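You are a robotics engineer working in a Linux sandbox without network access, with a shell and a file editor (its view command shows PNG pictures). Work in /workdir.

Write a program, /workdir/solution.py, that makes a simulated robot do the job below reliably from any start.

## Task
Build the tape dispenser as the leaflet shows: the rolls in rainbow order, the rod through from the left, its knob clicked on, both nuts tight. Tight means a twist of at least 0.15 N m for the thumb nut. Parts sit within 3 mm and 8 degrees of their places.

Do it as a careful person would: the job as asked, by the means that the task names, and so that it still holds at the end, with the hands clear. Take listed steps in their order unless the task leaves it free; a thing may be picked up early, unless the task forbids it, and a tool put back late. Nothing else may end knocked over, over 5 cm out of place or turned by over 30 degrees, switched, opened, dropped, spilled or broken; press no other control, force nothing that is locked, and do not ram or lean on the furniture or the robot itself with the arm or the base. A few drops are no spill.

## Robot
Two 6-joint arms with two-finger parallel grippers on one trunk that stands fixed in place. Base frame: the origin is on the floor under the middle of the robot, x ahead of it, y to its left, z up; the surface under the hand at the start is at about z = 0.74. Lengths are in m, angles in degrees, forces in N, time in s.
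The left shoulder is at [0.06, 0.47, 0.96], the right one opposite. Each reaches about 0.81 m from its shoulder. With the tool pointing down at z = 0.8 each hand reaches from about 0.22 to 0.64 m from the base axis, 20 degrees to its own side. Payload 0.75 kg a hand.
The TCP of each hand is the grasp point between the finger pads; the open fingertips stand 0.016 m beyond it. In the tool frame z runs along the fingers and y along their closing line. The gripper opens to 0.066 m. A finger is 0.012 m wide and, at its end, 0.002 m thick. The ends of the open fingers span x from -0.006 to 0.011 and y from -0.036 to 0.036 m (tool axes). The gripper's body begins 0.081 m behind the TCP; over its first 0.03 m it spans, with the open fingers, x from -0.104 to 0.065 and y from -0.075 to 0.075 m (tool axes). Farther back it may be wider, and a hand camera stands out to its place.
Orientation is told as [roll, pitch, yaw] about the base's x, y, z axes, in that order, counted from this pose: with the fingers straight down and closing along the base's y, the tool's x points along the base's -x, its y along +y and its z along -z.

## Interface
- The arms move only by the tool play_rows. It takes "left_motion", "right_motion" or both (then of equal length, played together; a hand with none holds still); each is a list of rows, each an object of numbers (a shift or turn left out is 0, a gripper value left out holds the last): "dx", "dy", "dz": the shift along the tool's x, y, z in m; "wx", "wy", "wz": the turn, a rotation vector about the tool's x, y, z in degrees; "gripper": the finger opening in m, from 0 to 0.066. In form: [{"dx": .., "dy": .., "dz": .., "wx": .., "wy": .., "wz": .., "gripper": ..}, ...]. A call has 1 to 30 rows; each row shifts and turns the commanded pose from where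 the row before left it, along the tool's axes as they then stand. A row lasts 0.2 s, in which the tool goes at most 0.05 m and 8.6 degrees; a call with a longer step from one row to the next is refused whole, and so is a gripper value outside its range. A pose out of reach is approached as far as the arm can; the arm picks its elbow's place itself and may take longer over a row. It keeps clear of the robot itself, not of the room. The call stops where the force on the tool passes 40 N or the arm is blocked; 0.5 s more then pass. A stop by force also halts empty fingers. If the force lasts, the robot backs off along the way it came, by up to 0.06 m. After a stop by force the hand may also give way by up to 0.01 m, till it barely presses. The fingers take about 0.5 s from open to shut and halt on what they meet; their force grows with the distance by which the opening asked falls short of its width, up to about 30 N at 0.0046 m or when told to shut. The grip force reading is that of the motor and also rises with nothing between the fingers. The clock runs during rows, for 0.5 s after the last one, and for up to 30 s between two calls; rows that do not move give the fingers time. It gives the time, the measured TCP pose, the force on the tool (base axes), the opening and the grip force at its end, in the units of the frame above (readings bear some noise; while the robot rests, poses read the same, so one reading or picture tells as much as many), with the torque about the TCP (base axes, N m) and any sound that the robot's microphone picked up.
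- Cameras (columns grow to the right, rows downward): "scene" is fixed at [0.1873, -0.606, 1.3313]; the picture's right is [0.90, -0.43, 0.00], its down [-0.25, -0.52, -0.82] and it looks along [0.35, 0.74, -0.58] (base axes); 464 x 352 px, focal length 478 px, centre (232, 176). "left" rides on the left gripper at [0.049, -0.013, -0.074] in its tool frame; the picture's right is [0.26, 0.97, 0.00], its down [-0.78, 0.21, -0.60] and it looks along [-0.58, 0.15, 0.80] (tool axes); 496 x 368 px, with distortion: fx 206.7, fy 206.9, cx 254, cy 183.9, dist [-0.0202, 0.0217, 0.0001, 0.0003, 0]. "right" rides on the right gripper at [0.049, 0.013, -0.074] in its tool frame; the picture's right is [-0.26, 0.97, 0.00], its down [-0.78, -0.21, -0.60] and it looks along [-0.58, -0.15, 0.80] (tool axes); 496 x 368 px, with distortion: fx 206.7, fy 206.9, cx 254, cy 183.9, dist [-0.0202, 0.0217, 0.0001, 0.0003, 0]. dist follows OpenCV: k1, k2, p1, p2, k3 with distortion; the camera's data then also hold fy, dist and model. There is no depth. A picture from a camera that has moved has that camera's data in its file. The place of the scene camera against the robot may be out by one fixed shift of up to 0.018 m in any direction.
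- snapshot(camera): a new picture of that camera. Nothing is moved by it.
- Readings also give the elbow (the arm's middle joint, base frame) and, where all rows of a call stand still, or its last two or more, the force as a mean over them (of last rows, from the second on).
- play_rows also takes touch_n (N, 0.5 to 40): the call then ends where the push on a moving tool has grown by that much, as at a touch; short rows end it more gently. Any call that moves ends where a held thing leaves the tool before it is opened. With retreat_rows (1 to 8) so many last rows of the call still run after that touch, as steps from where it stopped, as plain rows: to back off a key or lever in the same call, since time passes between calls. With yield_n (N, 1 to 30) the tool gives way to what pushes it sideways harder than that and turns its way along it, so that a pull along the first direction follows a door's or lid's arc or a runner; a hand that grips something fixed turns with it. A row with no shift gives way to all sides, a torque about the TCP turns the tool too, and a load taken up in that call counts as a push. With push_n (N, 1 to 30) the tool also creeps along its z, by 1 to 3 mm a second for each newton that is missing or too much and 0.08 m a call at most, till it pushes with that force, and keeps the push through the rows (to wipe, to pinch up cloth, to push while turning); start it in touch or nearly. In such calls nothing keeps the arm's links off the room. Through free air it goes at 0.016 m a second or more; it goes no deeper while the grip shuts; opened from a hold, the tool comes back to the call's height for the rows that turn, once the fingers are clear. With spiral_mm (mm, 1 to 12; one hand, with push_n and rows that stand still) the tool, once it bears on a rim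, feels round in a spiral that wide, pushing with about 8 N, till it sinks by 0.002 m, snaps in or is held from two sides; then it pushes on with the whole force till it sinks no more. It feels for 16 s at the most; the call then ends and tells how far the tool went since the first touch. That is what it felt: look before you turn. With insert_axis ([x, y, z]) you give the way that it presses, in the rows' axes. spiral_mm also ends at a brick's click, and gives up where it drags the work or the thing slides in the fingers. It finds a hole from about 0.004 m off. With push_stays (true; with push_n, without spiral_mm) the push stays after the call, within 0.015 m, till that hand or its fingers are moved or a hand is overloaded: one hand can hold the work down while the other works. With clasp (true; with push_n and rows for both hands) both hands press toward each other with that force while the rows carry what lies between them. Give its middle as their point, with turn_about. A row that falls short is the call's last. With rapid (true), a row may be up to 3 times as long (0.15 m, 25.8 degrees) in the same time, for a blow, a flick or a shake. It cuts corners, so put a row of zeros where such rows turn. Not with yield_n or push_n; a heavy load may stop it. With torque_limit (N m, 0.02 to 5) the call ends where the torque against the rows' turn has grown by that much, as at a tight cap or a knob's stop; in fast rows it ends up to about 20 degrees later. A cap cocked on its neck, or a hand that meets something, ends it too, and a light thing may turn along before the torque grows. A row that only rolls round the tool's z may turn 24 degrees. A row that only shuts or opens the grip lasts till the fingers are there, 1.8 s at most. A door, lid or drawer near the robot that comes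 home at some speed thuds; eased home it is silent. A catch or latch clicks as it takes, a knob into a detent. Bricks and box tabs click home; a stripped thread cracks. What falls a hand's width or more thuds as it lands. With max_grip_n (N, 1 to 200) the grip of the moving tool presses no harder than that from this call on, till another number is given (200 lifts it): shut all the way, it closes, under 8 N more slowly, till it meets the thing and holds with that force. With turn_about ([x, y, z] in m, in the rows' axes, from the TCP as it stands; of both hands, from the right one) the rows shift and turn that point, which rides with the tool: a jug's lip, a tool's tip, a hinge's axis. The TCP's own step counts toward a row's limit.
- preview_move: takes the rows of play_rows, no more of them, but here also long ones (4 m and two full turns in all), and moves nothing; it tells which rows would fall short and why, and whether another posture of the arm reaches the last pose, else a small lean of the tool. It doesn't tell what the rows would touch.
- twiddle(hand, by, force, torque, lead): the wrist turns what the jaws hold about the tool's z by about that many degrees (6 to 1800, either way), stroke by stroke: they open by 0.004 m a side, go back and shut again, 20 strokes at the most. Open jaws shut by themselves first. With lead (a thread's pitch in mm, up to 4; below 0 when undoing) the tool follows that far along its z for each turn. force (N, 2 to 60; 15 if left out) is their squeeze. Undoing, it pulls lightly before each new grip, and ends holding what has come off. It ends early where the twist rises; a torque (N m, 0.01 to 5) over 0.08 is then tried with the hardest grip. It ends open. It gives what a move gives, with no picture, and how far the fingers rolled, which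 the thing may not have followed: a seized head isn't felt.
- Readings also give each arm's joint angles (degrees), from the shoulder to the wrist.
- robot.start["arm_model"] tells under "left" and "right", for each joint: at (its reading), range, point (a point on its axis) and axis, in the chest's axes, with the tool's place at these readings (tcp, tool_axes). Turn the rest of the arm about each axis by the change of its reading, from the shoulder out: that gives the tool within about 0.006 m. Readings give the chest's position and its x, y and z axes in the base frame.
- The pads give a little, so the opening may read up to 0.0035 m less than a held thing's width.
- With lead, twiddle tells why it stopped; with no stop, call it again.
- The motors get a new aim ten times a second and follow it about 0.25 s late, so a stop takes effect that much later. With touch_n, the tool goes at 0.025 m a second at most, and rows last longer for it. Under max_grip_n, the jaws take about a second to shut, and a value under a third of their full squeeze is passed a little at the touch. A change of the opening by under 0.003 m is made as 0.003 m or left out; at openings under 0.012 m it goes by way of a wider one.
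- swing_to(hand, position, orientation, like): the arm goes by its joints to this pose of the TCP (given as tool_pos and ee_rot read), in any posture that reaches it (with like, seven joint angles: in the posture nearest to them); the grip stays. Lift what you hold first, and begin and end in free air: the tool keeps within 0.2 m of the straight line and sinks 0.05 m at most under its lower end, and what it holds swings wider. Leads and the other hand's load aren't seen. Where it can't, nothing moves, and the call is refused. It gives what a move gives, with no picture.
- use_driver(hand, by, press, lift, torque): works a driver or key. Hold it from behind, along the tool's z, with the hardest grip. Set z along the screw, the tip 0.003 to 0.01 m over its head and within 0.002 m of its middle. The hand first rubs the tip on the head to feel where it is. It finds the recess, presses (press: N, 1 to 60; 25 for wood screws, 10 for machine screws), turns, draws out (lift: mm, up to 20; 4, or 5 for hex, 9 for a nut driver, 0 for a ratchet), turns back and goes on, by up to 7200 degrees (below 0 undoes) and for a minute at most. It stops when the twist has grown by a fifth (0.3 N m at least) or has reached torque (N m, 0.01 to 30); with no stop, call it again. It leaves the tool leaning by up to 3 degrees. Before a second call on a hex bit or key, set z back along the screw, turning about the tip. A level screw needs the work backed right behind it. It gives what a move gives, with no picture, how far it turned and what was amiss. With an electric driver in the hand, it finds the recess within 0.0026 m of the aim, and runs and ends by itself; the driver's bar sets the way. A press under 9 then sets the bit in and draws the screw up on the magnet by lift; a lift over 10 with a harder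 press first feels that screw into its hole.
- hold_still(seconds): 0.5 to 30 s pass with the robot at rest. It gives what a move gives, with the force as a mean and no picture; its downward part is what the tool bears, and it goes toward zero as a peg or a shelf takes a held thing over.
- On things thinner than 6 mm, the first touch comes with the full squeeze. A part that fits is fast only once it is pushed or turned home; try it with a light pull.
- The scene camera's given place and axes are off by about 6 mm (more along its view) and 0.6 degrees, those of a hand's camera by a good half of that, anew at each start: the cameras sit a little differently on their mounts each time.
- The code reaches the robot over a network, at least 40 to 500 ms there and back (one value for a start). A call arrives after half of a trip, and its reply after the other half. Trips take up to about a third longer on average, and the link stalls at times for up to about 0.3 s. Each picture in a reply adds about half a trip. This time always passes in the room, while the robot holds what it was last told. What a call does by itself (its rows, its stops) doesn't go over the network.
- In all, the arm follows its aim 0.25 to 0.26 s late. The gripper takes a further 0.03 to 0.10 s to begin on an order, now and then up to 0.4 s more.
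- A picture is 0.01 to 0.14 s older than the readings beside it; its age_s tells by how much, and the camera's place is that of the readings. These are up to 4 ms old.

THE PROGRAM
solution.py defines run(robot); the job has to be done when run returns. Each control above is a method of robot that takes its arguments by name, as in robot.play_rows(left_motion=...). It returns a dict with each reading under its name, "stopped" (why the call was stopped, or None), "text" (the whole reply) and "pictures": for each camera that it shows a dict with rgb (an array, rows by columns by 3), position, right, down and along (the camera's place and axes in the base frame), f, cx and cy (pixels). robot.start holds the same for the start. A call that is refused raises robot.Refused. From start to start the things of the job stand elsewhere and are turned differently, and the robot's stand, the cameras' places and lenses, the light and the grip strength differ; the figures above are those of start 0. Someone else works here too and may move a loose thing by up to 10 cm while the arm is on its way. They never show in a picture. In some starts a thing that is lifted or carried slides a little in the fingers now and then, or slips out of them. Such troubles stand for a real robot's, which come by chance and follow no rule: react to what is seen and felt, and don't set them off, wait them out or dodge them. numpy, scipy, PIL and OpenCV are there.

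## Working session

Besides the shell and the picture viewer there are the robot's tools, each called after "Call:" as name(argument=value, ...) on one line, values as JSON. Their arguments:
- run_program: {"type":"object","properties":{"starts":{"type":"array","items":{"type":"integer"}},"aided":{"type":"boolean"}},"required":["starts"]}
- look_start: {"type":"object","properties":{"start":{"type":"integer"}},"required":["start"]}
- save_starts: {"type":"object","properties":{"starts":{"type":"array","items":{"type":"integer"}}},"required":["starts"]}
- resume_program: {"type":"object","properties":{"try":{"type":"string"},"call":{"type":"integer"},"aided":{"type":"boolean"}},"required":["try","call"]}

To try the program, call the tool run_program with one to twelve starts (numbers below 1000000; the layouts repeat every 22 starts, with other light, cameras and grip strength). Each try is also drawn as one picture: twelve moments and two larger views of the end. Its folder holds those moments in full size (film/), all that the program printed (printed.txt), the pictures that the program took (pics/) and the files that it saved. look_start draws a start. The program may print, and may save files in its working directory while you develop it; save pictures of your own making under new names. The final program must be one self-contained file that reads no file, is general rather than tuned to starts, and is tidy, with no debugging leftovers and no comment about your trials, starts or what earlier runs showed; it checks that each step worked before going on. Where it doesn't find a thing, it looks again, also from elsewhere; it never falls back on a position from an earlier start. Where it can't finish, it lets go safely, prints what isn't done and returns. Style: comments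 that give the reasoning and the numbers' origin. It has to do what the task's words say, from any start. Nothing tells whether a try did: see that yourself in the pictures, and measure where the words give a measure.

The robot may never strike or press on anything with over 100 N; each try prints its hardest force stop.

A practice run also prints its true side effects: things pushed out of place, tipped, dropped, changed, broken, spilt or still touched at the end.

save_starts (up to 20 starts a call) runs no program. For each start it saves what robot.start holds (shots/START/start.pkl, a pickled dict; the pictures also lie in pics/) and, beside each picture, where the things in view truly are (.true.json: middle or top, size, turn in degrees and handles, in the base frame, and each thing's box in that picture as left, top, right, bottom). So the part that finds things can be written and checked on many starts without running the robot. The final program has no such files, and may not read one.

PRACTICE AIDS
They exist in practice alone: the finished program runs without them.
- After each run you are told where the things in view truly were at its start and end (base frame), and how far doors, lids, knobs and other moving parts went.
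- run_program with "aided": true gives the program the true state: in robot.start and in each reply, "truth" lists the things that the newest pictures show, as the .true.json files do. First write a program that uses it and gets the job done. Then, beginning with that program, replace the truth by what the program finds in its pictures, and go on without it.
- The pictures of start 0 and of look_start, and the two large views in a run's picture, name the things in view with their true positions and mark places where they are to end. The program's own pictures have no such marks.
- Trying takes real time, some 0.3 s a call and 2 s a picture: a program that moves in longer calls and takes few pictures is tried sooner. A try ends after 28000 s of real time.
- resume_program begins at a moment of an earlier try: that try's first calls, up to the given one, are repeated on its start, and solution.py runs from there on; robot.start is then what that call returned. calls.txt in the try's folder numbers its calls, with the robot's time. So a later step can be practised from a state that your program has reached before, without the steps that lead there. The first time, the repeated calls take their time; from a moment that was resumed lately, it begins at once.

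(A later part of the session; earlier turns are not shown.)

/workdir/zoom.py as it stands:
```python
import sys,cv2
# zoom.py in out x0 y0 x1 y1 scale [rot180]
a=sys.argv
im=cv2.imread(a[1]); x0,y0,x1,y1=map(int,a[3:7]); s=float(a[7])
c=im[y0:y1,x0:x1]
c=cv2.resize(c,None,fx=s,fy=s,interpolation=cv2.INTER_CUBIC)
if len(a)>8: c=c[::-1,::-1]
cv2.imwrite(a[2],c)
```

View /workdir/runs/003_start0/film.png

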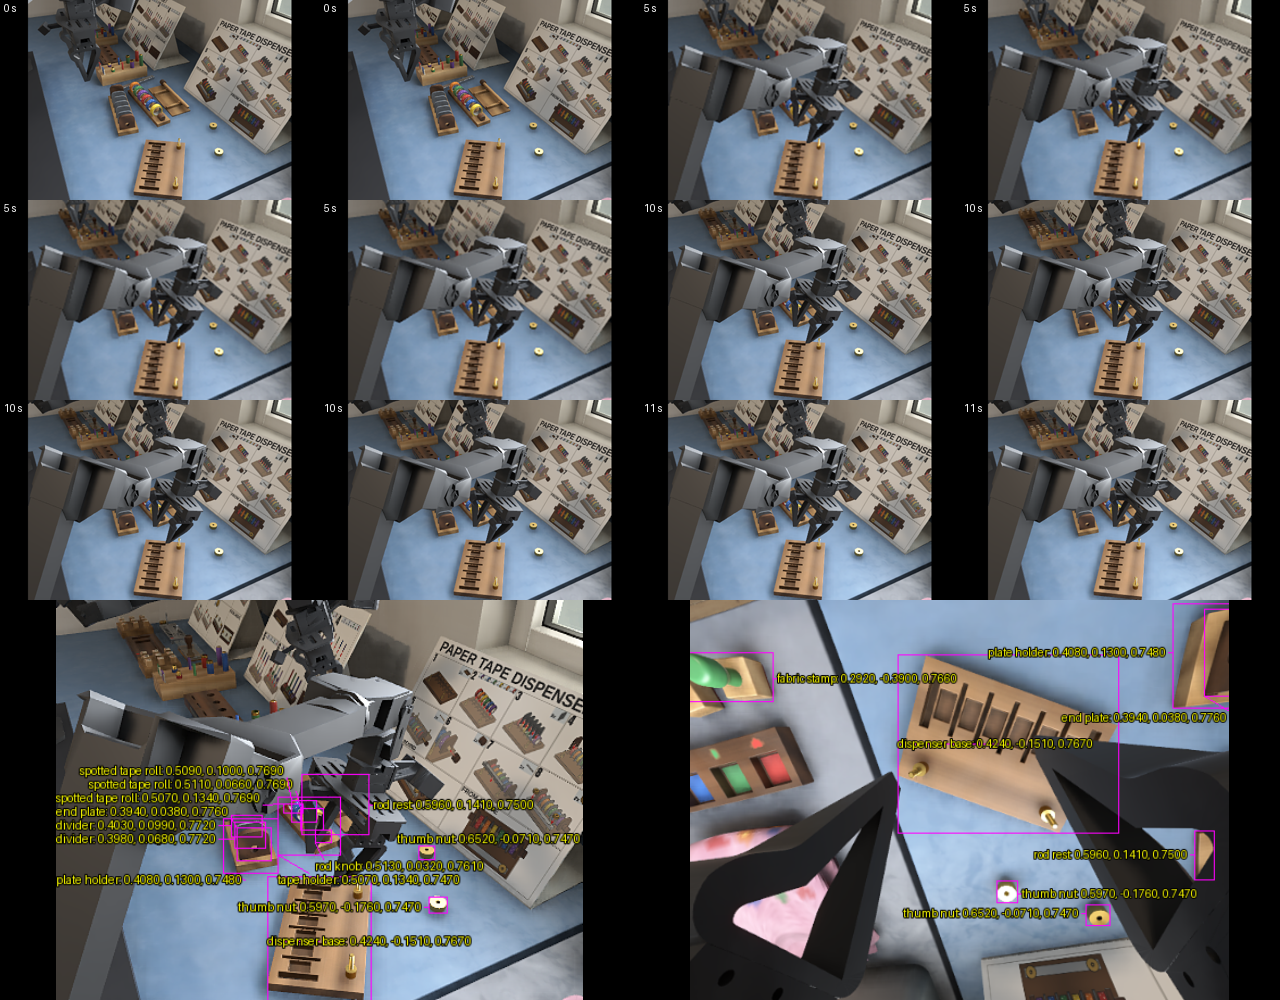

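```bash
cd /workdir && python3 zoom.py runs/003_start0/pics/011_left.png tmp/a.png 0 0 496 368 3 r; python3 zoom.py runs/003_start0/pics/004_right.png tmp/b.png 0 0 496 368 3; python3 -c "
import pickle
L=pickle.load(open('runs/003_start0/log.pkl','rb'))
for n,k,r in L:
    if n in('snapshot',) :
        print(list(r.keys()))
        for t in r['truth']: print(t)
print(L[0][2]); print({k:v for k,v in L[2][2].items() if k not in ('text','truth')})
"
```

```text
['stopped', 'text', 'taken', 'truth', 'pictures']
{'name': 'dispenser base', 'centre': [0.424, -0.151, 0.767], 'size': [0.19, 0.12, 0.054], 'yaw': 57.0, 'tilt': 0, 'foot_top_z': [0.74, 0.794]}
{'name': 'end plate', 'centre': [0.423, 0.222, 0.776], 'size': [0.009, 0.05, 0.062], 'yaw': -99.0, 'tilt': 0, 'foot_top_z': [0.745, 0.807]}
{'name': 'end plate', 'centre': [0.394, 0.038, 0.776], 'size': [0.009, 0.05, 0.062], 'yaw': -99.0, 'tilt': 0, 'foot_top_z': [0.745, 0.807]}
{'name': 'divider', 'centre': [0.418, 0.191, 0.772], 'size': [0.004, 0.05, 0.054], 'yaw': -99.0, 'tilt': 0, 'foot_top_z': [0.745, 0.799]}
{'name': 'divider', 'centre': [0.413, 0.16, 0.772], 'size': [0.004, 0.05, 0.054], 'yaw': -99.0, 'tilt': 0, 'foot_top_z': [0.745, 0.799]}
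{'name': 'divider', 'centre': [0.408, 0.13, 0.772], 'size': [0.004, 0.05, 0.054], 'yaw': -99.0, 'tilt': 0, 'foot_top_z': [0.745, 0.799]}
{'name': 'divider', 'centre': [0.403, 0.099, 0.772], 'size': [0.004, 0.05, 0.054], 'yaw': -99.0, 'tilt': 0, 'foot_top_z': [0.745, 0.799]}
{'name': 'divider', 'centre': [0.398, 0.068, 0.772], 'size': [0.004, 0.05, 0.054], 'yaw': -99.0, 'tilt': 0, 'foot_top_z': [0.745, 0.799]}
{'name': 'spotted tape roll', 'centre': [0.507, 0.134, 0.769], 'size': [0.015, 0.042, 0.042], 'yaw': -86.0, 'tilt': 0, 'foot_top_z': [0.748, 0.79]}
{'name': 'spotted tape roll', 'centre': [0.5, 0.236, 0.769], 'size': [0.015, 0.042, 0.042], 'yaw': -86.0, 'tilt': 0, 'foot_top_z': [0.748, 0.79]}
{'name': 'spotted tape roll', 'centre': [0.511, 0.066, 0.769], 'size': [0.015, 0.042, 0.042], 'yaw': -86.0, 'tilt': 0, 'foot_top_z': [0.748, 0.79]}
{'name': 'spotted tape roll', 'centre': [0.502, 0.202, 0.769], 'size': [0.015, 0.042, 0.042], 'yaw': -86.0, 'tilt': 0, 'foot_top_z': [0.748, 0.79]}
{'name': 'spotted tape roll', 'centre': [0.509, 0.1, 0.769], 'size': [0.015, 0.042, 0.042], 'yaw': -86.0, 'tilt': 0, 'foot_top_z': [0.748, 0.79]}
{'name': 'spotted tape roll', 'centre': [0.504, 0.168, 0.769], 'size': [0.015, 0.042, 0.042], 'yaw': -86.0, 'tilt': 0, 'foot_top_z': [0.748, 0.79]}
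{'name': 'dispenser rod', 'centre': [0.62, 0.141, 0.762], 'size': [0.022, 0.022, 0.202], 'yaw': -179.0, 'tilt': 90, 'foot_top_z': [0.75, 0.774]}
{'name': 'tear bar', 'centre': [0.532, 0.299, 0.746], 'size': [0.17, 0.018, 0.012], 'yaw': -169.0, 'tilt': 0, 'foot_top_z': [0.74, 0.752]}
['stopped', 'text', 'taken', 'truth', 'pictures']
{'name': 'dispenser base', 'centre': [0.424, -0.151, 0.767], 'size': [0.19, 0.12, 0.054], 'yaw': 57.0, 'tilt': 0, 'foot_top_z': [0.74, 0.794]}
{'name': 'end plate', 'centre': [0.423, 0.222, 0.776], 'size': [0.009, 0.05, 0.062], 'yaw': -99.0, 'tilt': 0, 'foot_top_z': [0.745, 0.807]}
{'name': 'end plate', 'centre': [0.394, 0.038, 0.776], 'size': [0.009, 0.05, 0.062], 'yaw': -99.0, 'tilt': 0, 'foot_top_z': [0.745, 0.807]}
{'name': 'divider', 'centre': [0.418, 0.191, 0.772], 'size': [0.004, 0.05, 0.054], 'yaw': -99.0, 'tilt': 0, 'foot_top_z': [0.745, 0.799]}
{'name': 'divider', 'centre': [0.413, 0.16, 0.772], 'size': [0.004, 0.05, 0.054], 'yaw': -99.0, 'tilt': 0, 'foot_top_z': [0.745, 0.799]}
{'name': 'divider', 'centre': [0.408, 0.13, 0.772], 'size': [0.004, 0.05, 0.054], 'yaw': -99.0, 'tilt': 0, 'foot_top_z': [0.745, 0.799]}
{'name': 'divider', 'centre': [0.403, 0.099, 0.772], 'size': [0.004, 0.05, 0.054], 'yaw': -99.0, 'tilt': 0, 'foot_top_z': [0.745, 0.799]}
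{'name': 'divider', 'centre': [0.398, 0.068, 0.772], 'size': [0.004, 0.05, 0.054], 'yaw': -99.0, 'tilt': 0, 'foot_top_z': [0.745, 0.799]}
{'name': 'spotted tape roll', 'centre': [0.507, 0.134, 0.769], 'size': [0.015, 0.042, 0.042], 'yaw': -86.0, 'tilt': 0, 'foot_top_z': [0.748, 0.79]}
{'name': 'spotted tape roll', 'centre': [0.5, 0.236, 0.769], 'size': [0.015, 0.042, 0.042], 'yaw': -86.0, 'tilt': 0, 'foot_top_z': [0.748, 0.79]}
{'name': 'spotted tape roll', 'centre': [0.511, 0.066, 0.769], 'size': [0.015, 0.042, 0.042], 'yaw': -86.0, 'tilt': 0, 'foot_top_z': [0.748, 0.79]}
{'name': 'spotted tape roll', 'centre': [0.502, 0.202, 0.769], 'size': [0.015, 0.042, 0.042], 'yaw': -86.0, 'tilt': 0, 'foot_top_z': [0.748, 0.79]}
{'name': 'spotted tape roll', 'centre': [0.509, 0.1, 0.769], 'size': [0.015, 0.042, 0.042], 'yaw': -86.0, 'tilt': 0, 'foot_top_z': [0.748, 0.79]}
{'name': 'spotted tape roll', 'centre': [0.504, 0.168, 0.769], 'size': [0.015, 0.042, 0.042], 'yaw': -86.0, 'tilt': 0, 'foot_top_z': [0.748, 0.79]}
{'name': 'dispenser rod', 'centre': [0.62, 0.141, 0.762], 'size': [0.022, 0.022, 0.202], 'yaw': -179.0, 'tilt': 90, 'foot_top_z': [0.75, 0.774]}
{'name': 'tear bar', 'centre': [0.532, 0.299, 0.746], 'size': [0.17, 0.018, 0.012], 'yaw': -169.0, 'tilt': 0, 'foot_top_z': [0.74, 0.752]}
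['stopped', 'text', 'taken', 'truth', 'pictures']
{'name': 'dispenser base', 'centre': [0.424, -0.151, 0.767], 'size': [0.19, 0.12, 0.054], 'yaw': 57.0, 'tilt': 0, 'foot_top_z': [0.74, 0.794]}
{'name': 'end plate', 'centre': [0.394, 0.038, 0.776], 'size': [0.009, 0.05, 0.062], 'yaw': -99.0, 'tilt': 0, 'foot_top_z': [0.745, 0.807]}
{'name': 'divider', 'centre': [0.403, 0.099, 0.772], 'size': [0.004, 0.05, 0.054], 'yaw': -99.0, 'tilt': 0, 'foot_top_z': [0.745, 0.799]}
{'name': 'divider', 'centre': [0.398, 0.068, 0.772], 'size': [0.004, 0.05, 0.054], 'yaw': -99.0, 'tilt': 0, 'foot_top_z': [0.745, 0.799]}
{'name': 'spotted tape roll', 'centre': [0.507, 0.134, 0.769], 'size': [0.015, 0.042, 0.042], 'yaw': -86.0, 'tilt': 0, 'foot_top_z': [0.748, 0.79]}
{'name': 'spotted tape roll', 'centre': [0.511, 0.066, 0.769], 'size': [0.015, 0.042, 0.042], 'yaw': -86.0, 'tilt': 0, 'foot_top_z': [0.748, 0.79]}
{'name': 'spotted tape roll', 'centre': [0.509, 0.1, 0.769], 'size': [0.015, 0.042, 0.042], 'yaw': -86.0, 'tilt': 0, 'foot_top_z': [0.748, 0.79]}
{'name': 'dispenser rod', 'centre': [0.62, 0.141, 0.762], 'size': [0.022, 0.022, 0.202], 'yaw': -179.0, 'tilt': 90, 'foot_top_z': [0.75, 0.774]}
{'name': 'tear bar', 'centre': [0.532, 0.299, 0.746], 'size': [0.17, 0.018, 0.012], 'yaw': -169.0, 'tilt': 0, 'foot_top_z': [0.74, 0.752]}
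{'name': 'rod knob', 'centre': [0.513, 0.032, 0.761], 'size': [0.022, 0.022, 0.02], 'yaw': -86.0, 'tilt': 90, 'foot_top_z': [0.75, 0.772]}
{'name': 'thumb nut', 'centre': [0.652, -0.071, 0.747], 'size': [0.025, 0.025, 0.015], 'yaw': 165.0, 'tilt': 0, 'foot_top_z': [0.74, 0.755]}
{'name': 'thumb nut', 'centre': [0.597, -0.176, 0.747], 'size': [0.025, 0.025, 0.015], 'yaw': 34.0, 'tilt': 0, 'foot_top_z': [0.74, 0.755]}
{'name': 'tape holder', 'centre': [0.507, 0.134, 0.747], 'size': [0.24, 0.05, 0.014], 'yaw': -86.0, 'tilt': 0, 'foot_top_z': [0.74, 0.754]}
{'name': 'rod rest', 'centre': [0.596, 0.141, 0.75], 'size': [0.2, 0.075, 0.021], 'yaw': -89.0, 'tilt': 0, 'foot_top_z': [0.74, 0.761]}
{'name': 'plate holder', 'centre': [0.408, 0.13, 0.748], 'size': [0.22, 0.066, 0.016], 'yaw': -99.0, 'tilt': 0, 'foot_top_z': [0.74, 0.756]}
{'name': 'fabric stamp', 'centre': [0.292, -0.39, 0.766], 'size': [0.034, 0.034, 0.052], 'yaw': -99.0, 'tilt': 0, 'foot_top_z': [0.74, 0.792]}
{'stopped': None, 'text': 'left hand would fall short: row 8, 9, 10, 11, 12, 13, 14 (row 8: the arm is stretched; short by 0.009 m and 1.0 degrees; no clear posture reaches the last pose from here)', 'left hand would fall short': 'row 8, 9, 10, 11, 12, 13, 14 (row 8: the arm is stretched; short by 0.009 m and 1.0 degrees; no clear posture reaches the last pose from here)', 'truth': [{'name': 'dispenser base', 'centre': [0.424, -0.151, 0.767], 'size': [0.19, 0.12, 0.054], 'yaw': 57.0, 'tilt': 0, 'foot_top_z': [0.74, 0.794]}, {'name': 'end plate', 'centre': [0.423, 0.222, 0.776], 'size': [0.009, 0.05, 0.062], 'yaw': -99.0, 'tilt': 0, 'foot_top_z': [0.745, 0.807]}, {'name': 'end plate', 'centre': [0.394, 0.038, 0.776], 'size': [0.009, 0.05, 0.062], 'yaw': -99.0, 'tilt': 0, 'foot_top_z': [0.745, 0.807]}, {'name':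 'divider', 'centre': [0.418, 0.191, 0.772], 'size': [0.004, 0.05, 0.054], 'yaw': -99.0, 'tilt': 0, 'foot_top_z': [0.745, 0.799]}, {'name': 'divider', 'centre': [0.413, 0.16, 0.772], 'size': [0.004, 0.05, 0.054], 'yaw': -99.0, 'tilt': 0, 'foot_top_z': [0.745, 0.799]}, {'name': 'divider', 'centre': [0.408, 0.13, 0.772], 'size': [0.004, 0.05, 0.054], 'yaw': -99.0, 'tilt': 0, 'foot_top_z': [0.745, 0.799]}, {'name': 'divider', 'centre': [0.403, 0.099, 0.772], 'size': [0.004, 0.05, 0.054], 'yaw': -99.0, 'tilt': 0, 'foot_top_z': [0.745, 0.799]}, {'name': 'divider', 'centre': [0.398, 0.068, 0.772], 'size': [0.004, 0.05, 0.054], 'yaw': -99.0, 'tilt': 0, 'foot_top_z': [0.745, 0.799]}, {'name': 'spotted tape roll', 'centre': [0.507, 0.134, 0.769], 'size': [0.015, 0.042, 0.042], 'yaw': -86.0, 'tilt': 0, 'foot_top_z': [0.748, 0.79]}, {'name': 'spotted tape roll', 'centre': [0.5, 0.236, 0.769], 'size': [0.015, 0.042, 0.042], 'yaw': -86.0, 'tilt': 0, 'foot_top_z': [0.748, 0.79]}, {'name': 'spotted tape roll', 'centre': [0.511, 0.066, 0.769], 'size': [0.015, 0.042, 0.042], 'yaw': -86.0, 'tilt': 0, 'foot_top_z': [0.748, 0.79]}, {'name': 'spotted tape roll', 'centre': [0.502, 0.202, 0.769], 'size': [0.015, 0.042, 0.042], 'yaw': -86.0, 'tilt': 0, 'foot_top_z': [0.748, 0.79]}, {'name': 'spotted tape roll', 'centre': [0.509, 0.1, 0.769], 'size': [0.015, 0.042, 0.042], 'yaw': -86.0, 'tilt': 0, 'foot_top_z': [0.748, 0.79]}, {'name': 'spotted tape roll', 'centre': [0.504, 0.168, 0.769], 'size': [0.015, 0.042, 0.042], 'yaw': -86.0, 'tilt': 0, 'foot_top_z': [0.748, 0.79]}, {'name': 'dispenser rod', 'centre': [0.62, 0.141, 0.762], 'size': [0.022, 0.022, 0.202], 'yaw': -179.0, 'tilt': 90, 'foot_top_z': [0.75, 0.774]}, {'name': 'tear bar', 'centre': [0.532, 0.299, 0.746], 'size': [0.17, 0.018, 0.012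], 'yaw': -169.0, 'tilt': 0, 'foot_top_z': [0.74, 0.752]}], 'pictures': {}}
{'stopped': None, 'time_s': 2.8, 'left_tool_pos': [0.3166, 0.1589, 1.0824], 'left_ee_rot': [0.5, 0.4, -0.1], 'left_force': [1.9, -2.4, 2.0], 'left_wrist_torque': [0.1, -0.01, -0.04], 'left_width': 0.066, 'left_grip_force': 0.1, 'left_joint angles': [50.5, 9.4, 0.0, 73.7, 0.0, 97.5, 50.4], 'left_elbow': [0.1288, 0.3871, 1.246], 'right_tool_pos': [0.4197, -0.1721, 0.9049], 'right_ee_rot': [0.4, 19.9, -0.1], 'right_force': [-18.1, -12.9, -3.3], 'right_wrist_torque': [0.08, -0.39, -0.08], 'right_width': 0.066, 'right_grip_force': 0.1, 'right_joint angles': [34.7, 37.1, 0.0, 66.4, 11.6, 92.7, 33.8], 'right_elbow': [0.2482, -0.34, 1.1629], "right joints allow a turn about the tool's z of": [140.0, -200.0], 'chest position': [-0.0001, 0.0001, 0.9602], 'chest axes': [[1.0, 0.0, 0.0], [0.0, 1.0, 0.0], [0.0, 0.0, 1.0]], 'pictures': {}}
```

View /workdir/tmp/a.png

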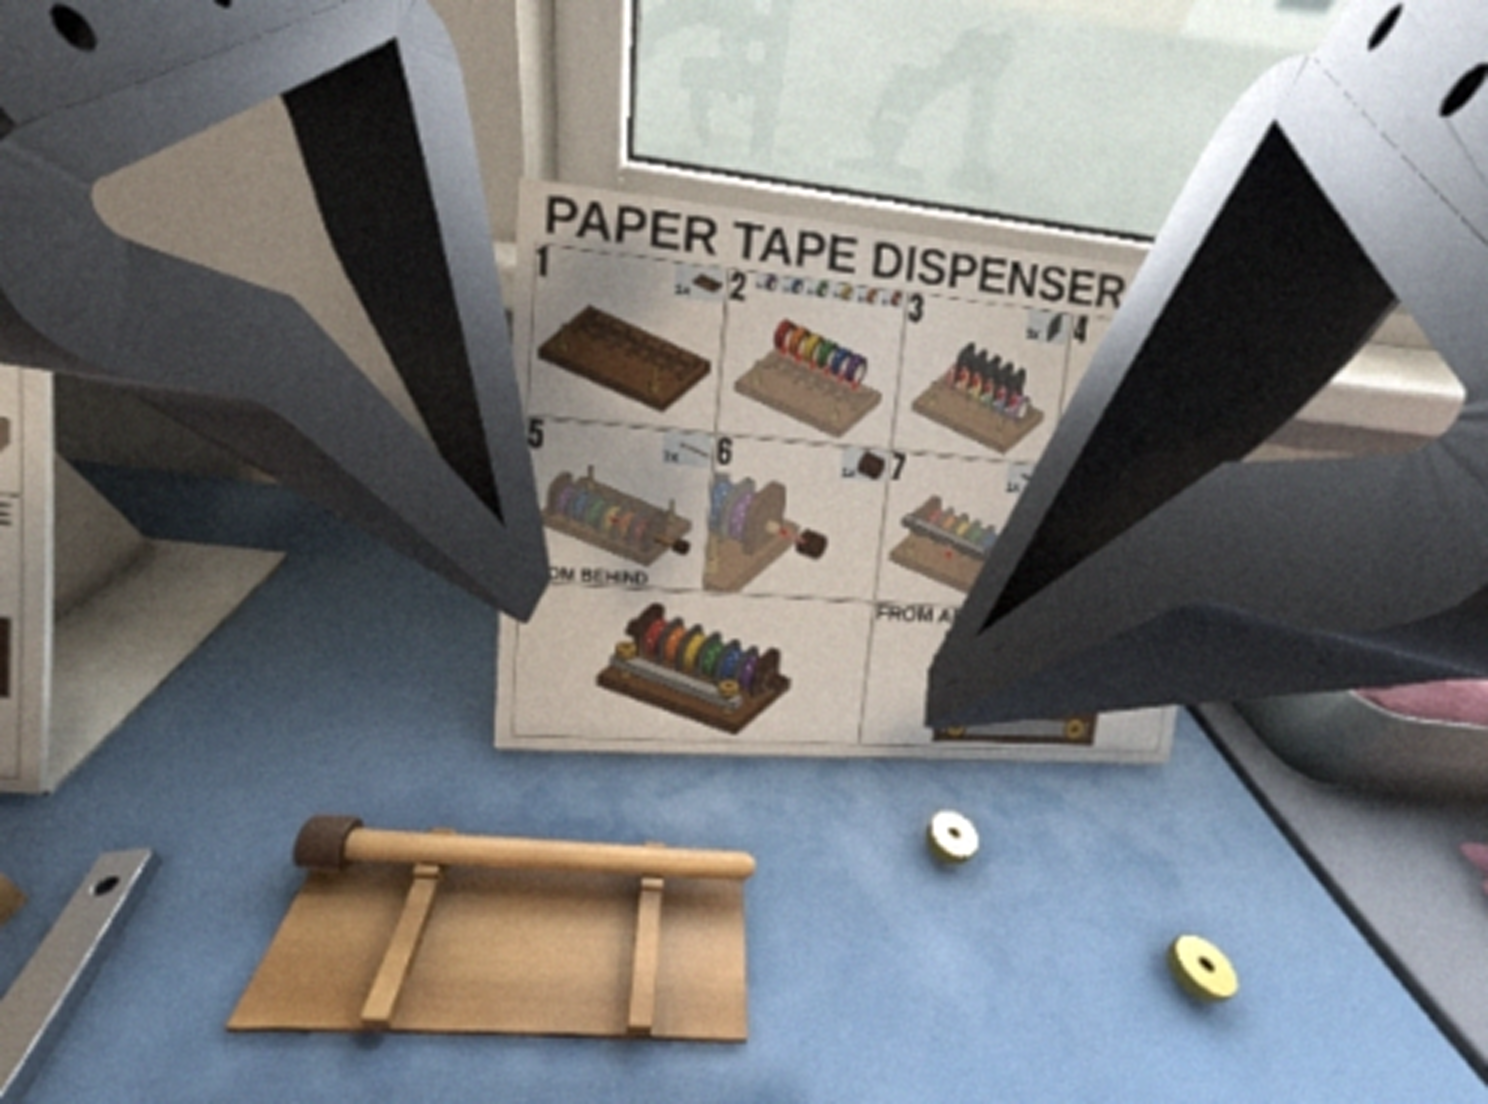

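View /workdir/tmp/b.png

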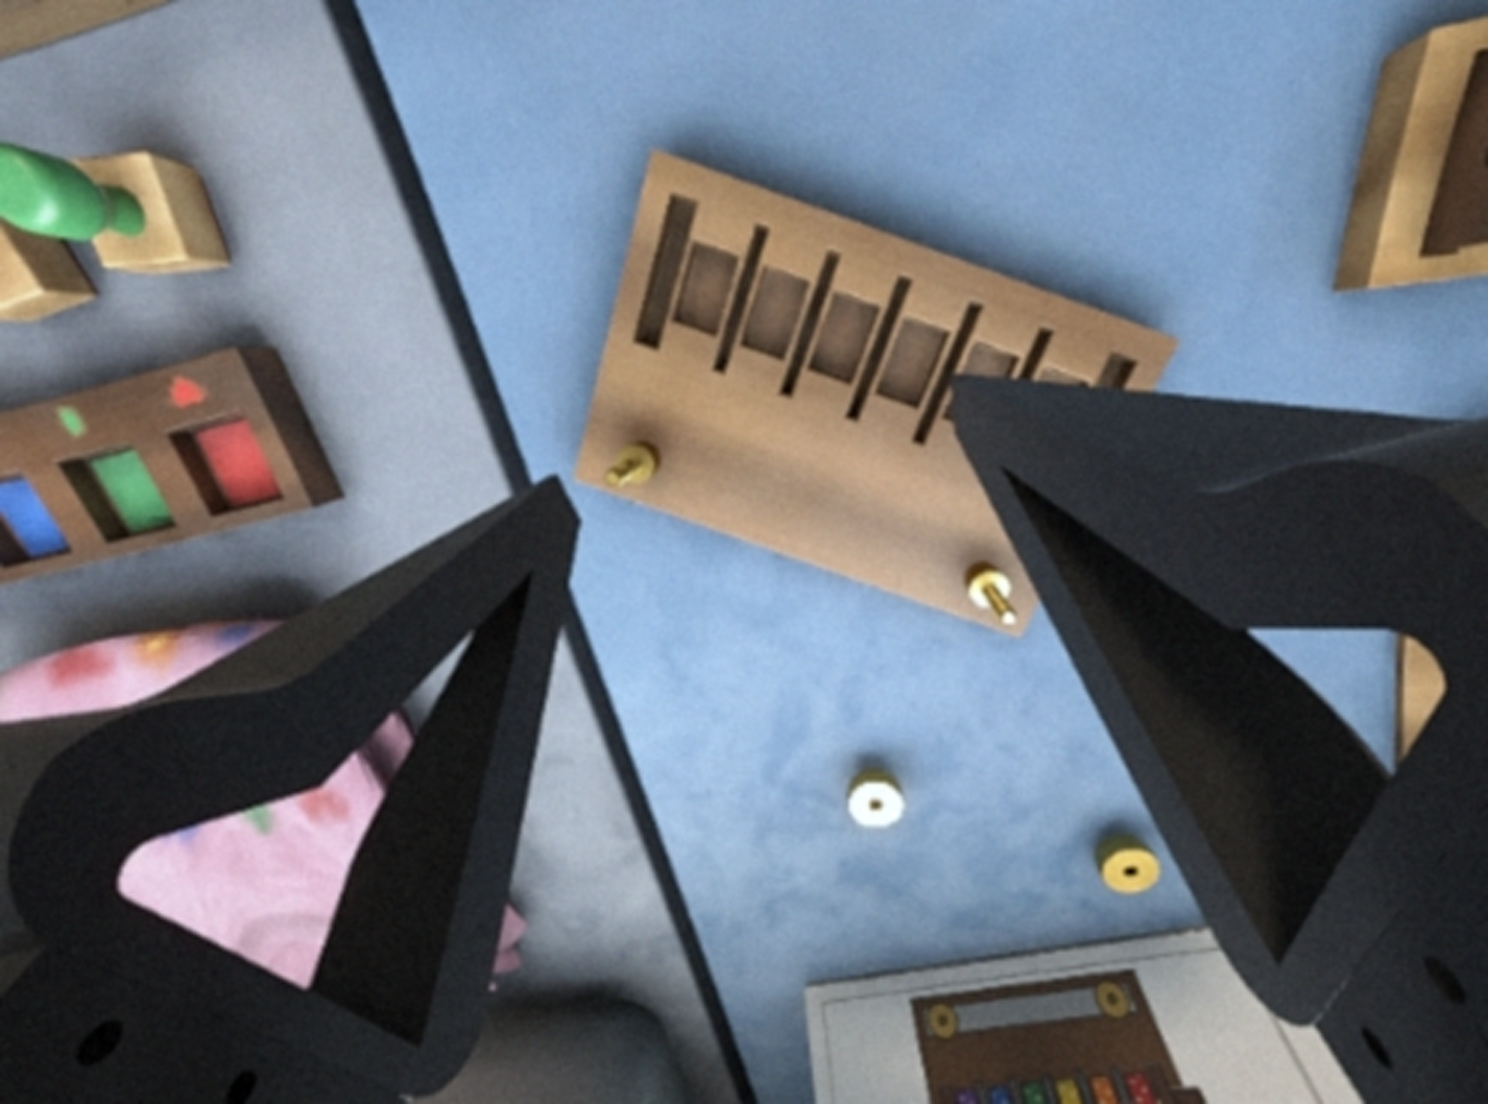

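```bash
mkdir -p /workdir/dev && cd /workdir && cat > dev/kin.py <<'E'
import numpy as np
from scipy.spatial.transform import Rotation as Rot
R0=np.diag([-1.,1,-1])
def rpy(r): return Rot.from_euler('xyz',r,degrees=True).as_matrix()@R0
def to_rpy(R): return Rot.from_matrix(R@R0).as_euler('xyz',degrees=True)
def rx(a):
    c,s=np.cos(np.radians(a)),np.sin(np.radians(a)); return np.array([[1,0,0],[0,c,-s],[0,s,c]])
def ry(a):
    c,s=np.cos(np.radians(a)),np.sin(np.radians(a)); return np.array([[c,0,s],[0,1,0],[-s,0,c]])
def rz(a):
    c,s=np.cos(np.radians(a)),np.sin(np.radians(a)); return np.array([[c,-s,0],[s,c,0],[0,0,1]])
def T(R=np.eye(3),p=(0,0,0)):
    M=np.eye(4); M[:3,:3]=R; M[:3,3]=p; return M
SG={'left':-1,'right':1}
L1,OFF,L2,L3=0.30585,11.227,0.3,0.1998
def shoulder(h): return np.array([0.06,-0.47*SG[h],0.96])
def fk(h,q,full=False):
    s=SG[h]
    A=rz(s*q[0]); B=A@ry(q[1]+OFF); e=shoulder(h)+B[:,2]*L1
    C=A@ry(q[1]+q[2]); w=e+C[:,2]*L2
    D=C@rz(s*q[3]); E=D@ry(q[4]); F=E@rz(s*q[5])
    M=T(F,w+F[:,2]*L3)
    if full: return M,[shoulder(h),shoulder(h),e,w,w,w],[s*A[:,2],A[:,1],A[:,1],s*C[:,2],D[:,1],s*E[:,2]]
    return M
LO=np.array([-175,-104,15,-175,-105,-175.]); HI=np.array([175,70,178,175,126,175.])
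def ik(h,M):
    s=SG[h]; w=M[:3,3]-M[:3,2]*L3-shoulder(h)
    az=np.degrees(np.arctan2(w[1],w[0])); r=np.hypot(w[0],w[1]); d=np.linalg.norm(w)
    c=(d*d-L1*L1-L2*L2)/(2*L1*L2)
    if abs(c)>1: return None
    b=np.arccos(c); a=np.degrees(np.arctan2(r,w[2])-np.arctan2(L2*np.sin(b),L1+L2*c))
    q2=a-OFF; q3=np.degrees(b)+OFF
    W=(rz(az)@ry(q2+q3)).T@M[:3,:3]
    q5=np.degrees(np.arccos(np.clip(W[2,2],-1,1)))
    q4=np.degrees(np.arctan2(W[1,2],W[0,2])); q6=np.degrees(np.arctan2(W[2,1],-W[2,0]))
    return np.array([s*az,q2,q3,s*q4,q5,s*q6])
def ok(h,M,m=2):
    q=ik(h,M); return q is not None and (q>LO+m).all() and (q<HI-m).all()
def q6(q7): return np.delete(np.array(q7,float),2)
E
cat > dev/bot.py <<'E'
import numpy as np, pickle, time
from kin import *
class Bot:
    def __init__(s,robot):
        s.robot=robot; s.r=robot.start; s.log=[]; s.cmd={h:s.pose(h) for h in SG}; s.truth=robot.start.get('truth',[])
    def pose(s,h): return T(rpy(s.r[h+'_ee_rot']),s.r[h+'_tool_pos'])
    def call(s,name,**k):
        t=time.time(); r=getattr(s.robot,name)(**k)
        if 'left_tool_pos' in r: s.r=r
        if 'truth' in r: s.truth=r['truth']
        s.log.append(dict(name=name,k=k,r=r,last=s.r,cmd={h:s.cmd[h].copy() for h in SG},dt=time.time()-t))
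        extra={a:b for a,b in r.items() if not any(a.endswith(e) for e in ('tool_pos','ee_rot','_force','torque','width','angles','elbow','position','axes','text','truth','pictures','time_s','z of','taken')) and b is not None}
        if extra: print('   ',name,extra)
        return r
    def rows(s,h,M,v=0.03,wv=7):
        C=s.cmd[h]; Ra=C[:3,:3]; dp=M[:3,3]-C[:3,3]
        w=Rot.from_matrix(Ra.T@M[:3,:3]).as_rotvec(degrees=True)
        n=int(max(np.linalg.norm(dp)/v,np.linalg.norm(w)/wv))+1
        out=[]
        for i in range(n):
            d=Ra.T@dp/n
            out.append(dict(dx=d[0],dy=d[1],dz=d[2],wx=w[0]/n,wy=w[1]/n,wz=w[2]/n))
            Ra=Ra@Rot.from_rotvec(w/n,degrees=True).as_matrix()
        return out
    def go(s,h,M,grip=None,v=0.03,still=0,quiet=False,**k):
        rows=s.rows(h,M,v)+[{} for _ in range(still)]
        if grip is not None: rows[0]['gripper']=grip
        s.cmd[h]=M.copy()
        for i in range(0,len(rows),30): r=s.call('play_rows',**{h+'_motion':rows[i:i+30]},**k)
        if not quiet: s.show(h)
        return r
    def show(s,h):
        P=s.pose(h); M=s.cmd[h]
        print(len(s.log),h[0],s.r['time_s'],'cmd',np.round(M[:3,3]*1e3,1),'err',np.round((P[:3,3]-M[:3,3])*1e3,1),np.round(Rot.from_matrix(P[:3,:3]@M[:3,:3].T).as_rotvec(degrees=True),1),'F',s.r[h+'_force'],'w',s.r[h+'_width'],s.r[h+'_grip_force'])
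    def grip(s,h,w,**k):
        r=s.call('play_rows',**{h+'_motion':[{'gripper':w}]},**k); s.show(h); return r
    def snap(s,c): return s.call('snapshot',camera=c)['pictures'][c]
    def save(s): pickle.dump(s.log,open('log.pkl','wb'))
def look_at(h,p,r,d):
    R=rpy(r); s=SG[h]
    cam=np.array([0.049,0.013*s,-0.074]); al=np.array([-0.58,-0.15*s,0.8]); dn=np.array([-0.78,-0.21*s,-0.6])
    v=al-0.33*dn; v/=np.linalg.norm(v)
    return T(R,np.array(p)-R@(cam+v*d))
E
cat > solution.py <<'E'
import sys; sys.path.insert(0,'/workdir/dev')
from bot import *
def run(robot):
    b=Bot(robot)
    try: main(b)
    finally: b.save()
def main(b):
    np.set_printoptions(suppress=True,linewidth=200)
    base=[t for t in b.truth if t['name']=='dispenser base'][0]; c=np.array(base['centre']); c[2]=0.756
    h='right'
    b.go('left',T(rpy([0,0,0]),[0.35,0.3,1.05]))
    M=T(rpy([0,0,0]),[0.42,-0.17,0.85]); b.go(h,M)
    for i in range(2): b.call('hold_still',seconds=2); b.show(h)
    for ax in range(3):
        for sg in (1,1,1,1,-1,-1,-1,-1):
            M[ax,3]+=sg*0.0007; b.go(h,M)
    rng=np.random.default_rng(0)
    n=0
    for yaw in (-60,-30,0,30,60,90,120,150):
        k=0
        for it in range(500):
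            r=[rng.uniform(-25,25),rng.uniform(-25,40),yaw]
            M=look_at(h,c+rng.uniform(-0.02,0.02,3)*[1,1,0],r,rng.uniform(0.16,0.25))
            if ok(h,M,5) and M[2,3]>0.83:
                b.go(h,M,still=2); b.snap(h); k+=1
                if k==4: break
E
python3 -c "
import sys; sys.path.insert(0,'dev')
from kin import *
import pickle
for n,k,r in pickle.load(open('runs/003_start0/log.pkl','rb'))[-4:]:
    if 'left_tool_pos' in r:
      for h in SG:
        M=fk(h,q6(r[h+'_joint angles'])); print(np.round(M[:3,3]-r[h+'_tool_pos'],4),np.round(to_rpy(M[:3,:3])-r[h+'_ee_rot'],2), np.round(ik(h,T(rpy(r[h+'_ee_rot']),r[h+'_tool_pos']))-q6(r[h+'_joint angles']),2))
"
```

```text
[-0.     -0.     -0.0002] [0.04 0.05 0.  ] [-0.   -0.04  0.01 -0.01 -0.03 -0.  ]
[ 0.     -0.0002 -0.0003] [-0.03  0.09 -0.05] [ 0.03 -0.05  0.01 -0.03 -0.04 -0.01]
[ 0.0001  0.0004 -0.0005] [0.08 0.14 0.01] [ 0.03 -0.47  0.86  0.01 -0.54  0.06]
[ 0.0001 -0.0001 -0.0002] [0.01 0.07 0.03] [ 0.03 -0.05  0.05 -0.03 -0.06  0.05]
```

Call:
run_program(starts=[0,7], aided=true)

```text
start 0: the program ran to its end; ended at 114 s after 92 calls; force stops 0; side effects: none; picture: runs/004_start0/film.png
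truly, at the start (base frame, m): dispenser base middle [0.424, -0.151, 0.767], turned 57.0 degrees; end plate middle [0.423, 0.222, 0.776], turned -99.0 degrees; end plate middle [0.394, 0.038, 0.776], turned -99.0 degrees; divider middle [0.418, 0.191, 0.772], turned -99.0 degrees; divider middle [0.413, 0.16, 0.772], turned -99.0 degrees; divider middle [0.408, 0.13, 0.772], turned -99.0 degrees; divider middle [0.403, 0.099, 0.772], turned -99.0 degrees; divider middle [0.398, 0.068, 0.772], turned -99.0 degrees; spotted tape roll middle [0.507, 0.134, 0.769], turned -86.0 degrees; spotted tape roll middle [0.5, 0.236, 0.769], turned -86.0 degrees; spotted tape roll middle [0.511, 0.066, 0.769], turned -86.0 degrees; spotted tape roll middle [0.502, 0.202, 0.769], turned -86.0 degrees; spotted tape roll middle [0.509, 0.1, 0.769], turned -86.0 degrees; spotted tape roll middle [0.504, 0.168, 0.769], turned -86.0 degrees; dispenser rod middle [0.62, 0.141, 0.762], turned -179.0 degrees; tear bar middle [0.532, 0.299, 0.746], turned -169.0 degrees
truly, at the end (base frame, m): dispenser base middle [0.424, -0.151, 0.767], turned 57.0 degrees; end plate middle [0.423, 0.222, 0.776], turned -99.0 degrees; end plate middle [0.394, 0.038, 0.776], turned -99.0 degrees; divider middle [0.418, 0.191, 0.772], turned -99.0 degrees; divider middle [0.413, 0.16, 0.772], turned -99.0 degrees; divider middle [0.408, 0.13, 0.772], turned -99.0 degrees; divider middle [0.403, 0.099, 0.772], turned -99.0 degrees; divider middle [0.398, 0.068, 0.772], turned -99.0 degrees; spotted tape roll middle [0.507, 0.134, 0.769], turned -86.0 degrees; spotted tape roll middle [0.5, 0.236, 0.769], turned -86.0 degrees; spotted tape roll middle [0.511, 0.066, 0.769], turned -86.0 degrees;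 spotted tape roll middle [0.502, 0.202, 0.769], turned -86.0 degrees; spotted tape roll middle [0.509, 0.1, 0.769], turned -86.0 degrees; spotted tape roll middle [0.504, 0.168, 0.769], turned -86.0 degrees; dispenser rod middle [0.62, 0.141, 0.762], turned -179.0 degrees; tear bar middle [0.532, 0.299, 0.746], turned -169.0 degrees
4, -16.4, -0.6] w 0.066 0.1
    play_rows {'left_mean force': [0.97, -0.87, -0.24], 'right_mean force': [21.12, 14.06, -4.41]}
69 r 85.5 cmd [ 437.7 -162.4  841.9] err [ -1.5   0.9 -13.8] [-0.9  1.7 -0.1] F [21.4, 13.7, -5.2] w 0.066 0.0
    play_rows {'left_mean force': [1.07, -0.58, 0.03], 'right_mean force': [-17.59, -25.85, 0.13]}
71 r 88.4 cmd [412.4 -91.5 865.1] err [0.9 1.3 2. ] [ 0.4  0.3 -0.4] F [-18.5, -29.2, -0.5] w 0.066 0.0
    play_rows {'left_mean force': [0.81, -0.34, -0.21], 'right_mean force': [16.68, 8.3, -2.92]}
73 r 91.5 cmd [ 441.6 -215.7  884.8] err [-1.4 -0.  -9.2] [-0.5  1.7  0.1] F [16.2, 8.3, -3.4] w 0.066 0.0
    play_rows {'left_mean force': [1.14, -0.67, -0.07], 'right_mean force': [-17.27, -15.97, -2.07]}
75 r 94.1 cmd [ 447.7 -153.6  898.1] err [-0.1 -0.7  0.2] [ 0.2  0.4 -0.1] F [-20.3, -19.0, -2.3] w 0.066 0.0
    play_rows {'left_mean force': [0.78, -0.65, -0.09], 'right_mean force': [12.06, 11.24, -4.1]}
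77 r 96.8 cmd [ 383.3 -167.6  862.6] err [ 1.6 -0.6 -7.8] [-0.9  0.9 -0.5] F [12.3, 12.1, -4.2] w 0.066 0.1
    play_rows {'left_mean force': [0.63, -0.37, -0.33], 'right_mean force': [2.62, 1.33, 5.36]}
79 r 99.1 cmd [ 426.6 -192.   834.4] err [3.5 4.3 6.9] [ 0.6 -0.6 -0. ] F [1.3, 1.8, 5.1] w 0.066 0.2
    play_rows {'left_mean force': [0.63, -0.71, 0.04], 'right_mean force': [-17.38, -12.39, -1.59]}
81 r 101.6 cmd [ 463.7 -172.3  898.2] err [-0.9  1.3  1.7] [ 0.4  0.2 -0.3] F [-19.0, -13.8, -3.7] w 0.066 0.1
    play_rows {'left_mean force': [0.71, -0.28, -0.15], 'right_mean force': [9.42, 13.11, -2.04]}
83 r 104.1 cmd [ 355.  -164.5  908.3] err [ 0.3 -1.2 -5.8] [-0.9  0.8 -0.1] F [8.0, 9.9, -3.2] w 0.066 0.0
    play_rows {'left_mean force': [0.68, -0.32, 0.03], 'right_mean force': [2.23, 3.2, 5.81]}
85 r 106.9 cmd [ 363.  -154.2  864. ] err [2.1 2.5 7.1] [ 1.  -0.4 -0.5] F [1.5, 3.4, 5.9] w 0.066 0.2
    play_rows {'left_mean force': [0.66, -0.85, 0.21], 'right_mean force': [-7.45, -15.91, 1.69]}
87 r 109.2 cmd [ 368.2 -100.7  847.6] err [ 0.7 -0.6  1.8] [ 0.3 -0.2 -0.3] F [-8.1, -19.3, 1.3] w 0.066 0.1
    play_rows {'left_mean force': [0.66, -0.44, -0.05], 'right_mean force': [-11.51, -17.15, 1.51]}
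89 r 111.2 cmd [ 412.5 -125.3  844.5] err [-1.8  0.7  2.8] [ 0.2 -0.   0.1] F [-11.7, -16.2, 2.0] w 0.066 0.0
    play_rows {'left_mean force': [0.68, -0.58, -0.1], 'right_mean force': [13.56, 12.09, -4.86]}
91 r 113.7 cmd [ 418.9 -172.5  833.3] err [ -2.8   0.4 -11. ] [-0.7  1.4 -0.1] F [13.2, 12.7, -4.4] w 0.066 0.1

start 7: the program ran to its end; ended at 106 s after 92 calls; force stops 0; side effects: none; picture: runs/004_start7/film.png
truly, at the start (base frame, m): dispenser base middle [0.394, -0.132, 0.767], turned 130.0 degrees; end plate middle [0.298, 0.243, 0.776], turned -71.0 degrees; end plate middle [0.358, 0.067, 0.776], turned -71.0 degrees; divider middle [0.308, 0.214, 0.772], turned -71.0 degrees; divider middle [0.318, 0.185, 0.772], turned -71.0 degrees; divider middle [0.328, 0.155, 0.772], turned -71.0 degrees; divider middle [0.338, 0.126, 0.772], turned -71.0 degrees; divider middle [0.348, 0.097, 0.772], turned -71.0 degrees; spotted tape roll middle [0.485, 0.131, 0.769], turned -81.0 degrees; spotted tape roll middle [0.463, 0.292, 0.747], turned -63.0 degrees; spotted tape roll middle [0.496, 0.064, 0.769], turned -81.0 degrees; spotted tape roll middle [0.559, 0.302, 0.747], turned 0.0 degrees; spotted tape roll middle [0.491, 0.097, 0.769], turned -81.0 degrees; spotted tape roll middle [0.48, 0.164, 0.769], turned -81.0 degrees; dispenser rod middle [0.64, 0.115, 0.762], turned 177.0 degrees; tear bar middle [0.589, 0.149, 0.762], turned -83.0 degrees
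truly, at the end (base frame, m): dispenser base middle [0.394, -0.132, 0.767], turned 130.0 degrees; end plate middle [0.298, 0.243, 0.776], turned -71.0 degrees; end plate middle [0.358, 0.067, 0.776], turned -71.0 degrees; divider middle [0.308, 0.214, 0.772], turned -71.0 degrees; divider middle [0.318, 0.185, 0.772], turned -71.0 degrees; divider middle [0.328, 0.155, 0.772], turned -71.0 degrees; divider middle [0.338, 0.126, 0.772], turned -71.0 degrees; divider middle [0.348, 0.097, 0.772], turned -71.0 degrees; spotted tape roll middle [0.485, 0.131, 0.769], turned -81.0 degrees; spotted tape roll middle [0.463, 0.292, 0.747], turned -63.0 degrees; spotted tape roll middle [0.496, 0.064, 0.769], turned -81.0 degrees; spotted tape roll middle [0.559, 0.302, 0.747], turned 0.0 degrees; spotted tape roll middle [0.491, 0.097, 0.769], turned -81.0 degrees; spotted tape roll middle [0.48, 0.164, 0.769], turned -81.0 degrees; dispenser rod middle [0.64, 0.115, 0.762], turned 177.0 degrees; tear bar middle [0.589, 0.149, 0.762], turned -83.0 degrees
9, 0.0] w 0.0659 0.1
    play_rows {'left_mean force': [0.41, -0.64, -0.87], 'right_mean force': [16.26, 12.38, -5.15]}
69 r 78.0 cmd [ 407.7 -143.4  841.9] err [ -1.9   0.3 -13.2] [-1.   1.3  0.2] F [15.4, 12.2, -5.4] w 0.0659 0.0
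    play_rows {'left_mean force': [0.56, -0.77, -0.86], 'right_mean force': [-14.79, -24.7, -0.21]}
71 r 80.7 cmd [382.4 -72.5 865.1] err [2.5 1.3 3.1] [ 0.4 -0.1 -0.1] F [-16.7, -28.2, 0.1] w 0.0659 0.0
    play_rows {'left_mean force': [0.54, -0.74, -0.57], 'right_mean force': [14.81, 8.82, -3.81]}
73 r 83.6 cmd [ 411.6 -196.7  884.8] err [-0.2  1.5 -8.7] [-0.3  1.4  0.2] F [16.4, 9.4, -3.8] w 0.0659 0.1
    play_rows {'left_mean force': [0.79, -0.98, -0.17], 'right_mean force': [-19.0, -16.55, 0.7]}
75 r 86.2 cmd [ 424.5 -129.8  841.5] err [2.3 1.5 3.3] [ 0.3 -0.1 -0.1] F [-20.9, -18.4, 0.0] w 0.0659 0.1
    play_rows {'left_mean force': [0.6, -0.62, -0.33], 'right_mean force': [16.19, 17.58, -1.72]}
77 r 88.7 cmd [ 409.7 -133.9  898.1] err [  0.7   0.4 -13.4] [-1.1  1.  -0.6] F [16.8, 18.2, -2.3] w 0.0659 0.1
    play_rows {'left_mean force': [0.16, -0.88, -0.01], 'right_mean force': [9.68, 11.59, -4.98]}
79 r 90.8 cmd [ 353.3 -148.6  862.6] err [ 0.3 -1.  -8.3] [-1.   0.7  0.2] F [10.6, 12.9, -3.9] w 0.0659 0.2
    play_rows {'left_mean force': [0.95, -0.45, -0.11], 'right_mean force': [-18.55, -17.97, 0.1]}
81 r 93.3 cmd [ 432.6 -103.1  840. ] err [1.2 1.8 4.7] [ 0.1 -0.4 -0.3] F [-24.2, -24.4, -0.2] w 0.0659 0.1
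    play_rows {'left_mean force': [0.59, -0.38, 0.05], 'right_mean force': [11.4, 8.28, -6.85]}
83 r 96.0 cmd [ 396.6 -173.   834.4] err [-1.6  3.2 -8.7] [-0.3  1.1  0. ] F [12.4, 9.6, -7.0] w 0.0659 0.0
    play_rows {'left_mean force': [0.73, -0.59, -0.03], 'right_mean force': [-17.01, -14.54, -1.95]}
85 r 98.9 cmd [ 439.4 -135.   898.2] err [0.1 0.4 4.9] [ 0.5  0.  -0.6] F [-18.1, -16.7, -2.1] w 0.0659 0.0
    play_rows {'left_mean force': [0.21, -0.5, 0.02], 'right_mean force': [9.84, 10.48, -2.88]}
87 r 101.2 cmd [ 345.6 -170.5  908.3] err [-0.6 -0.3 -6.6] [-0.8  0.6 -0.3] F [10.5, 12.5, -2.6] w 0.0659 0.0
    play_rows {'left_mean force': [0.61, -0.58, 0.18], 'right_mean force': [-4.46, -12.06, 2.42]}
89 r 103.3 cmd [ 333.  -135.2  864. ] err [ 1.2 -0.6  3.6] [ 0.4 -0.3 -0.1] F [-3.4, -12.7, 2.7] w 0.0659 0.2
    play_rows {'left_mean force': [0.35, -0.52, 0.05], 'right_mean force': [-6.58, -15.35, 1.95]}
91 r 105.4 cmd [338.2 -81.7 847.6] err [0.6 1.8 3.7] [ 0.4 -0.6 -0.1] F [-8.2, -18.9, 1.7] w 0.0659 0.0
```

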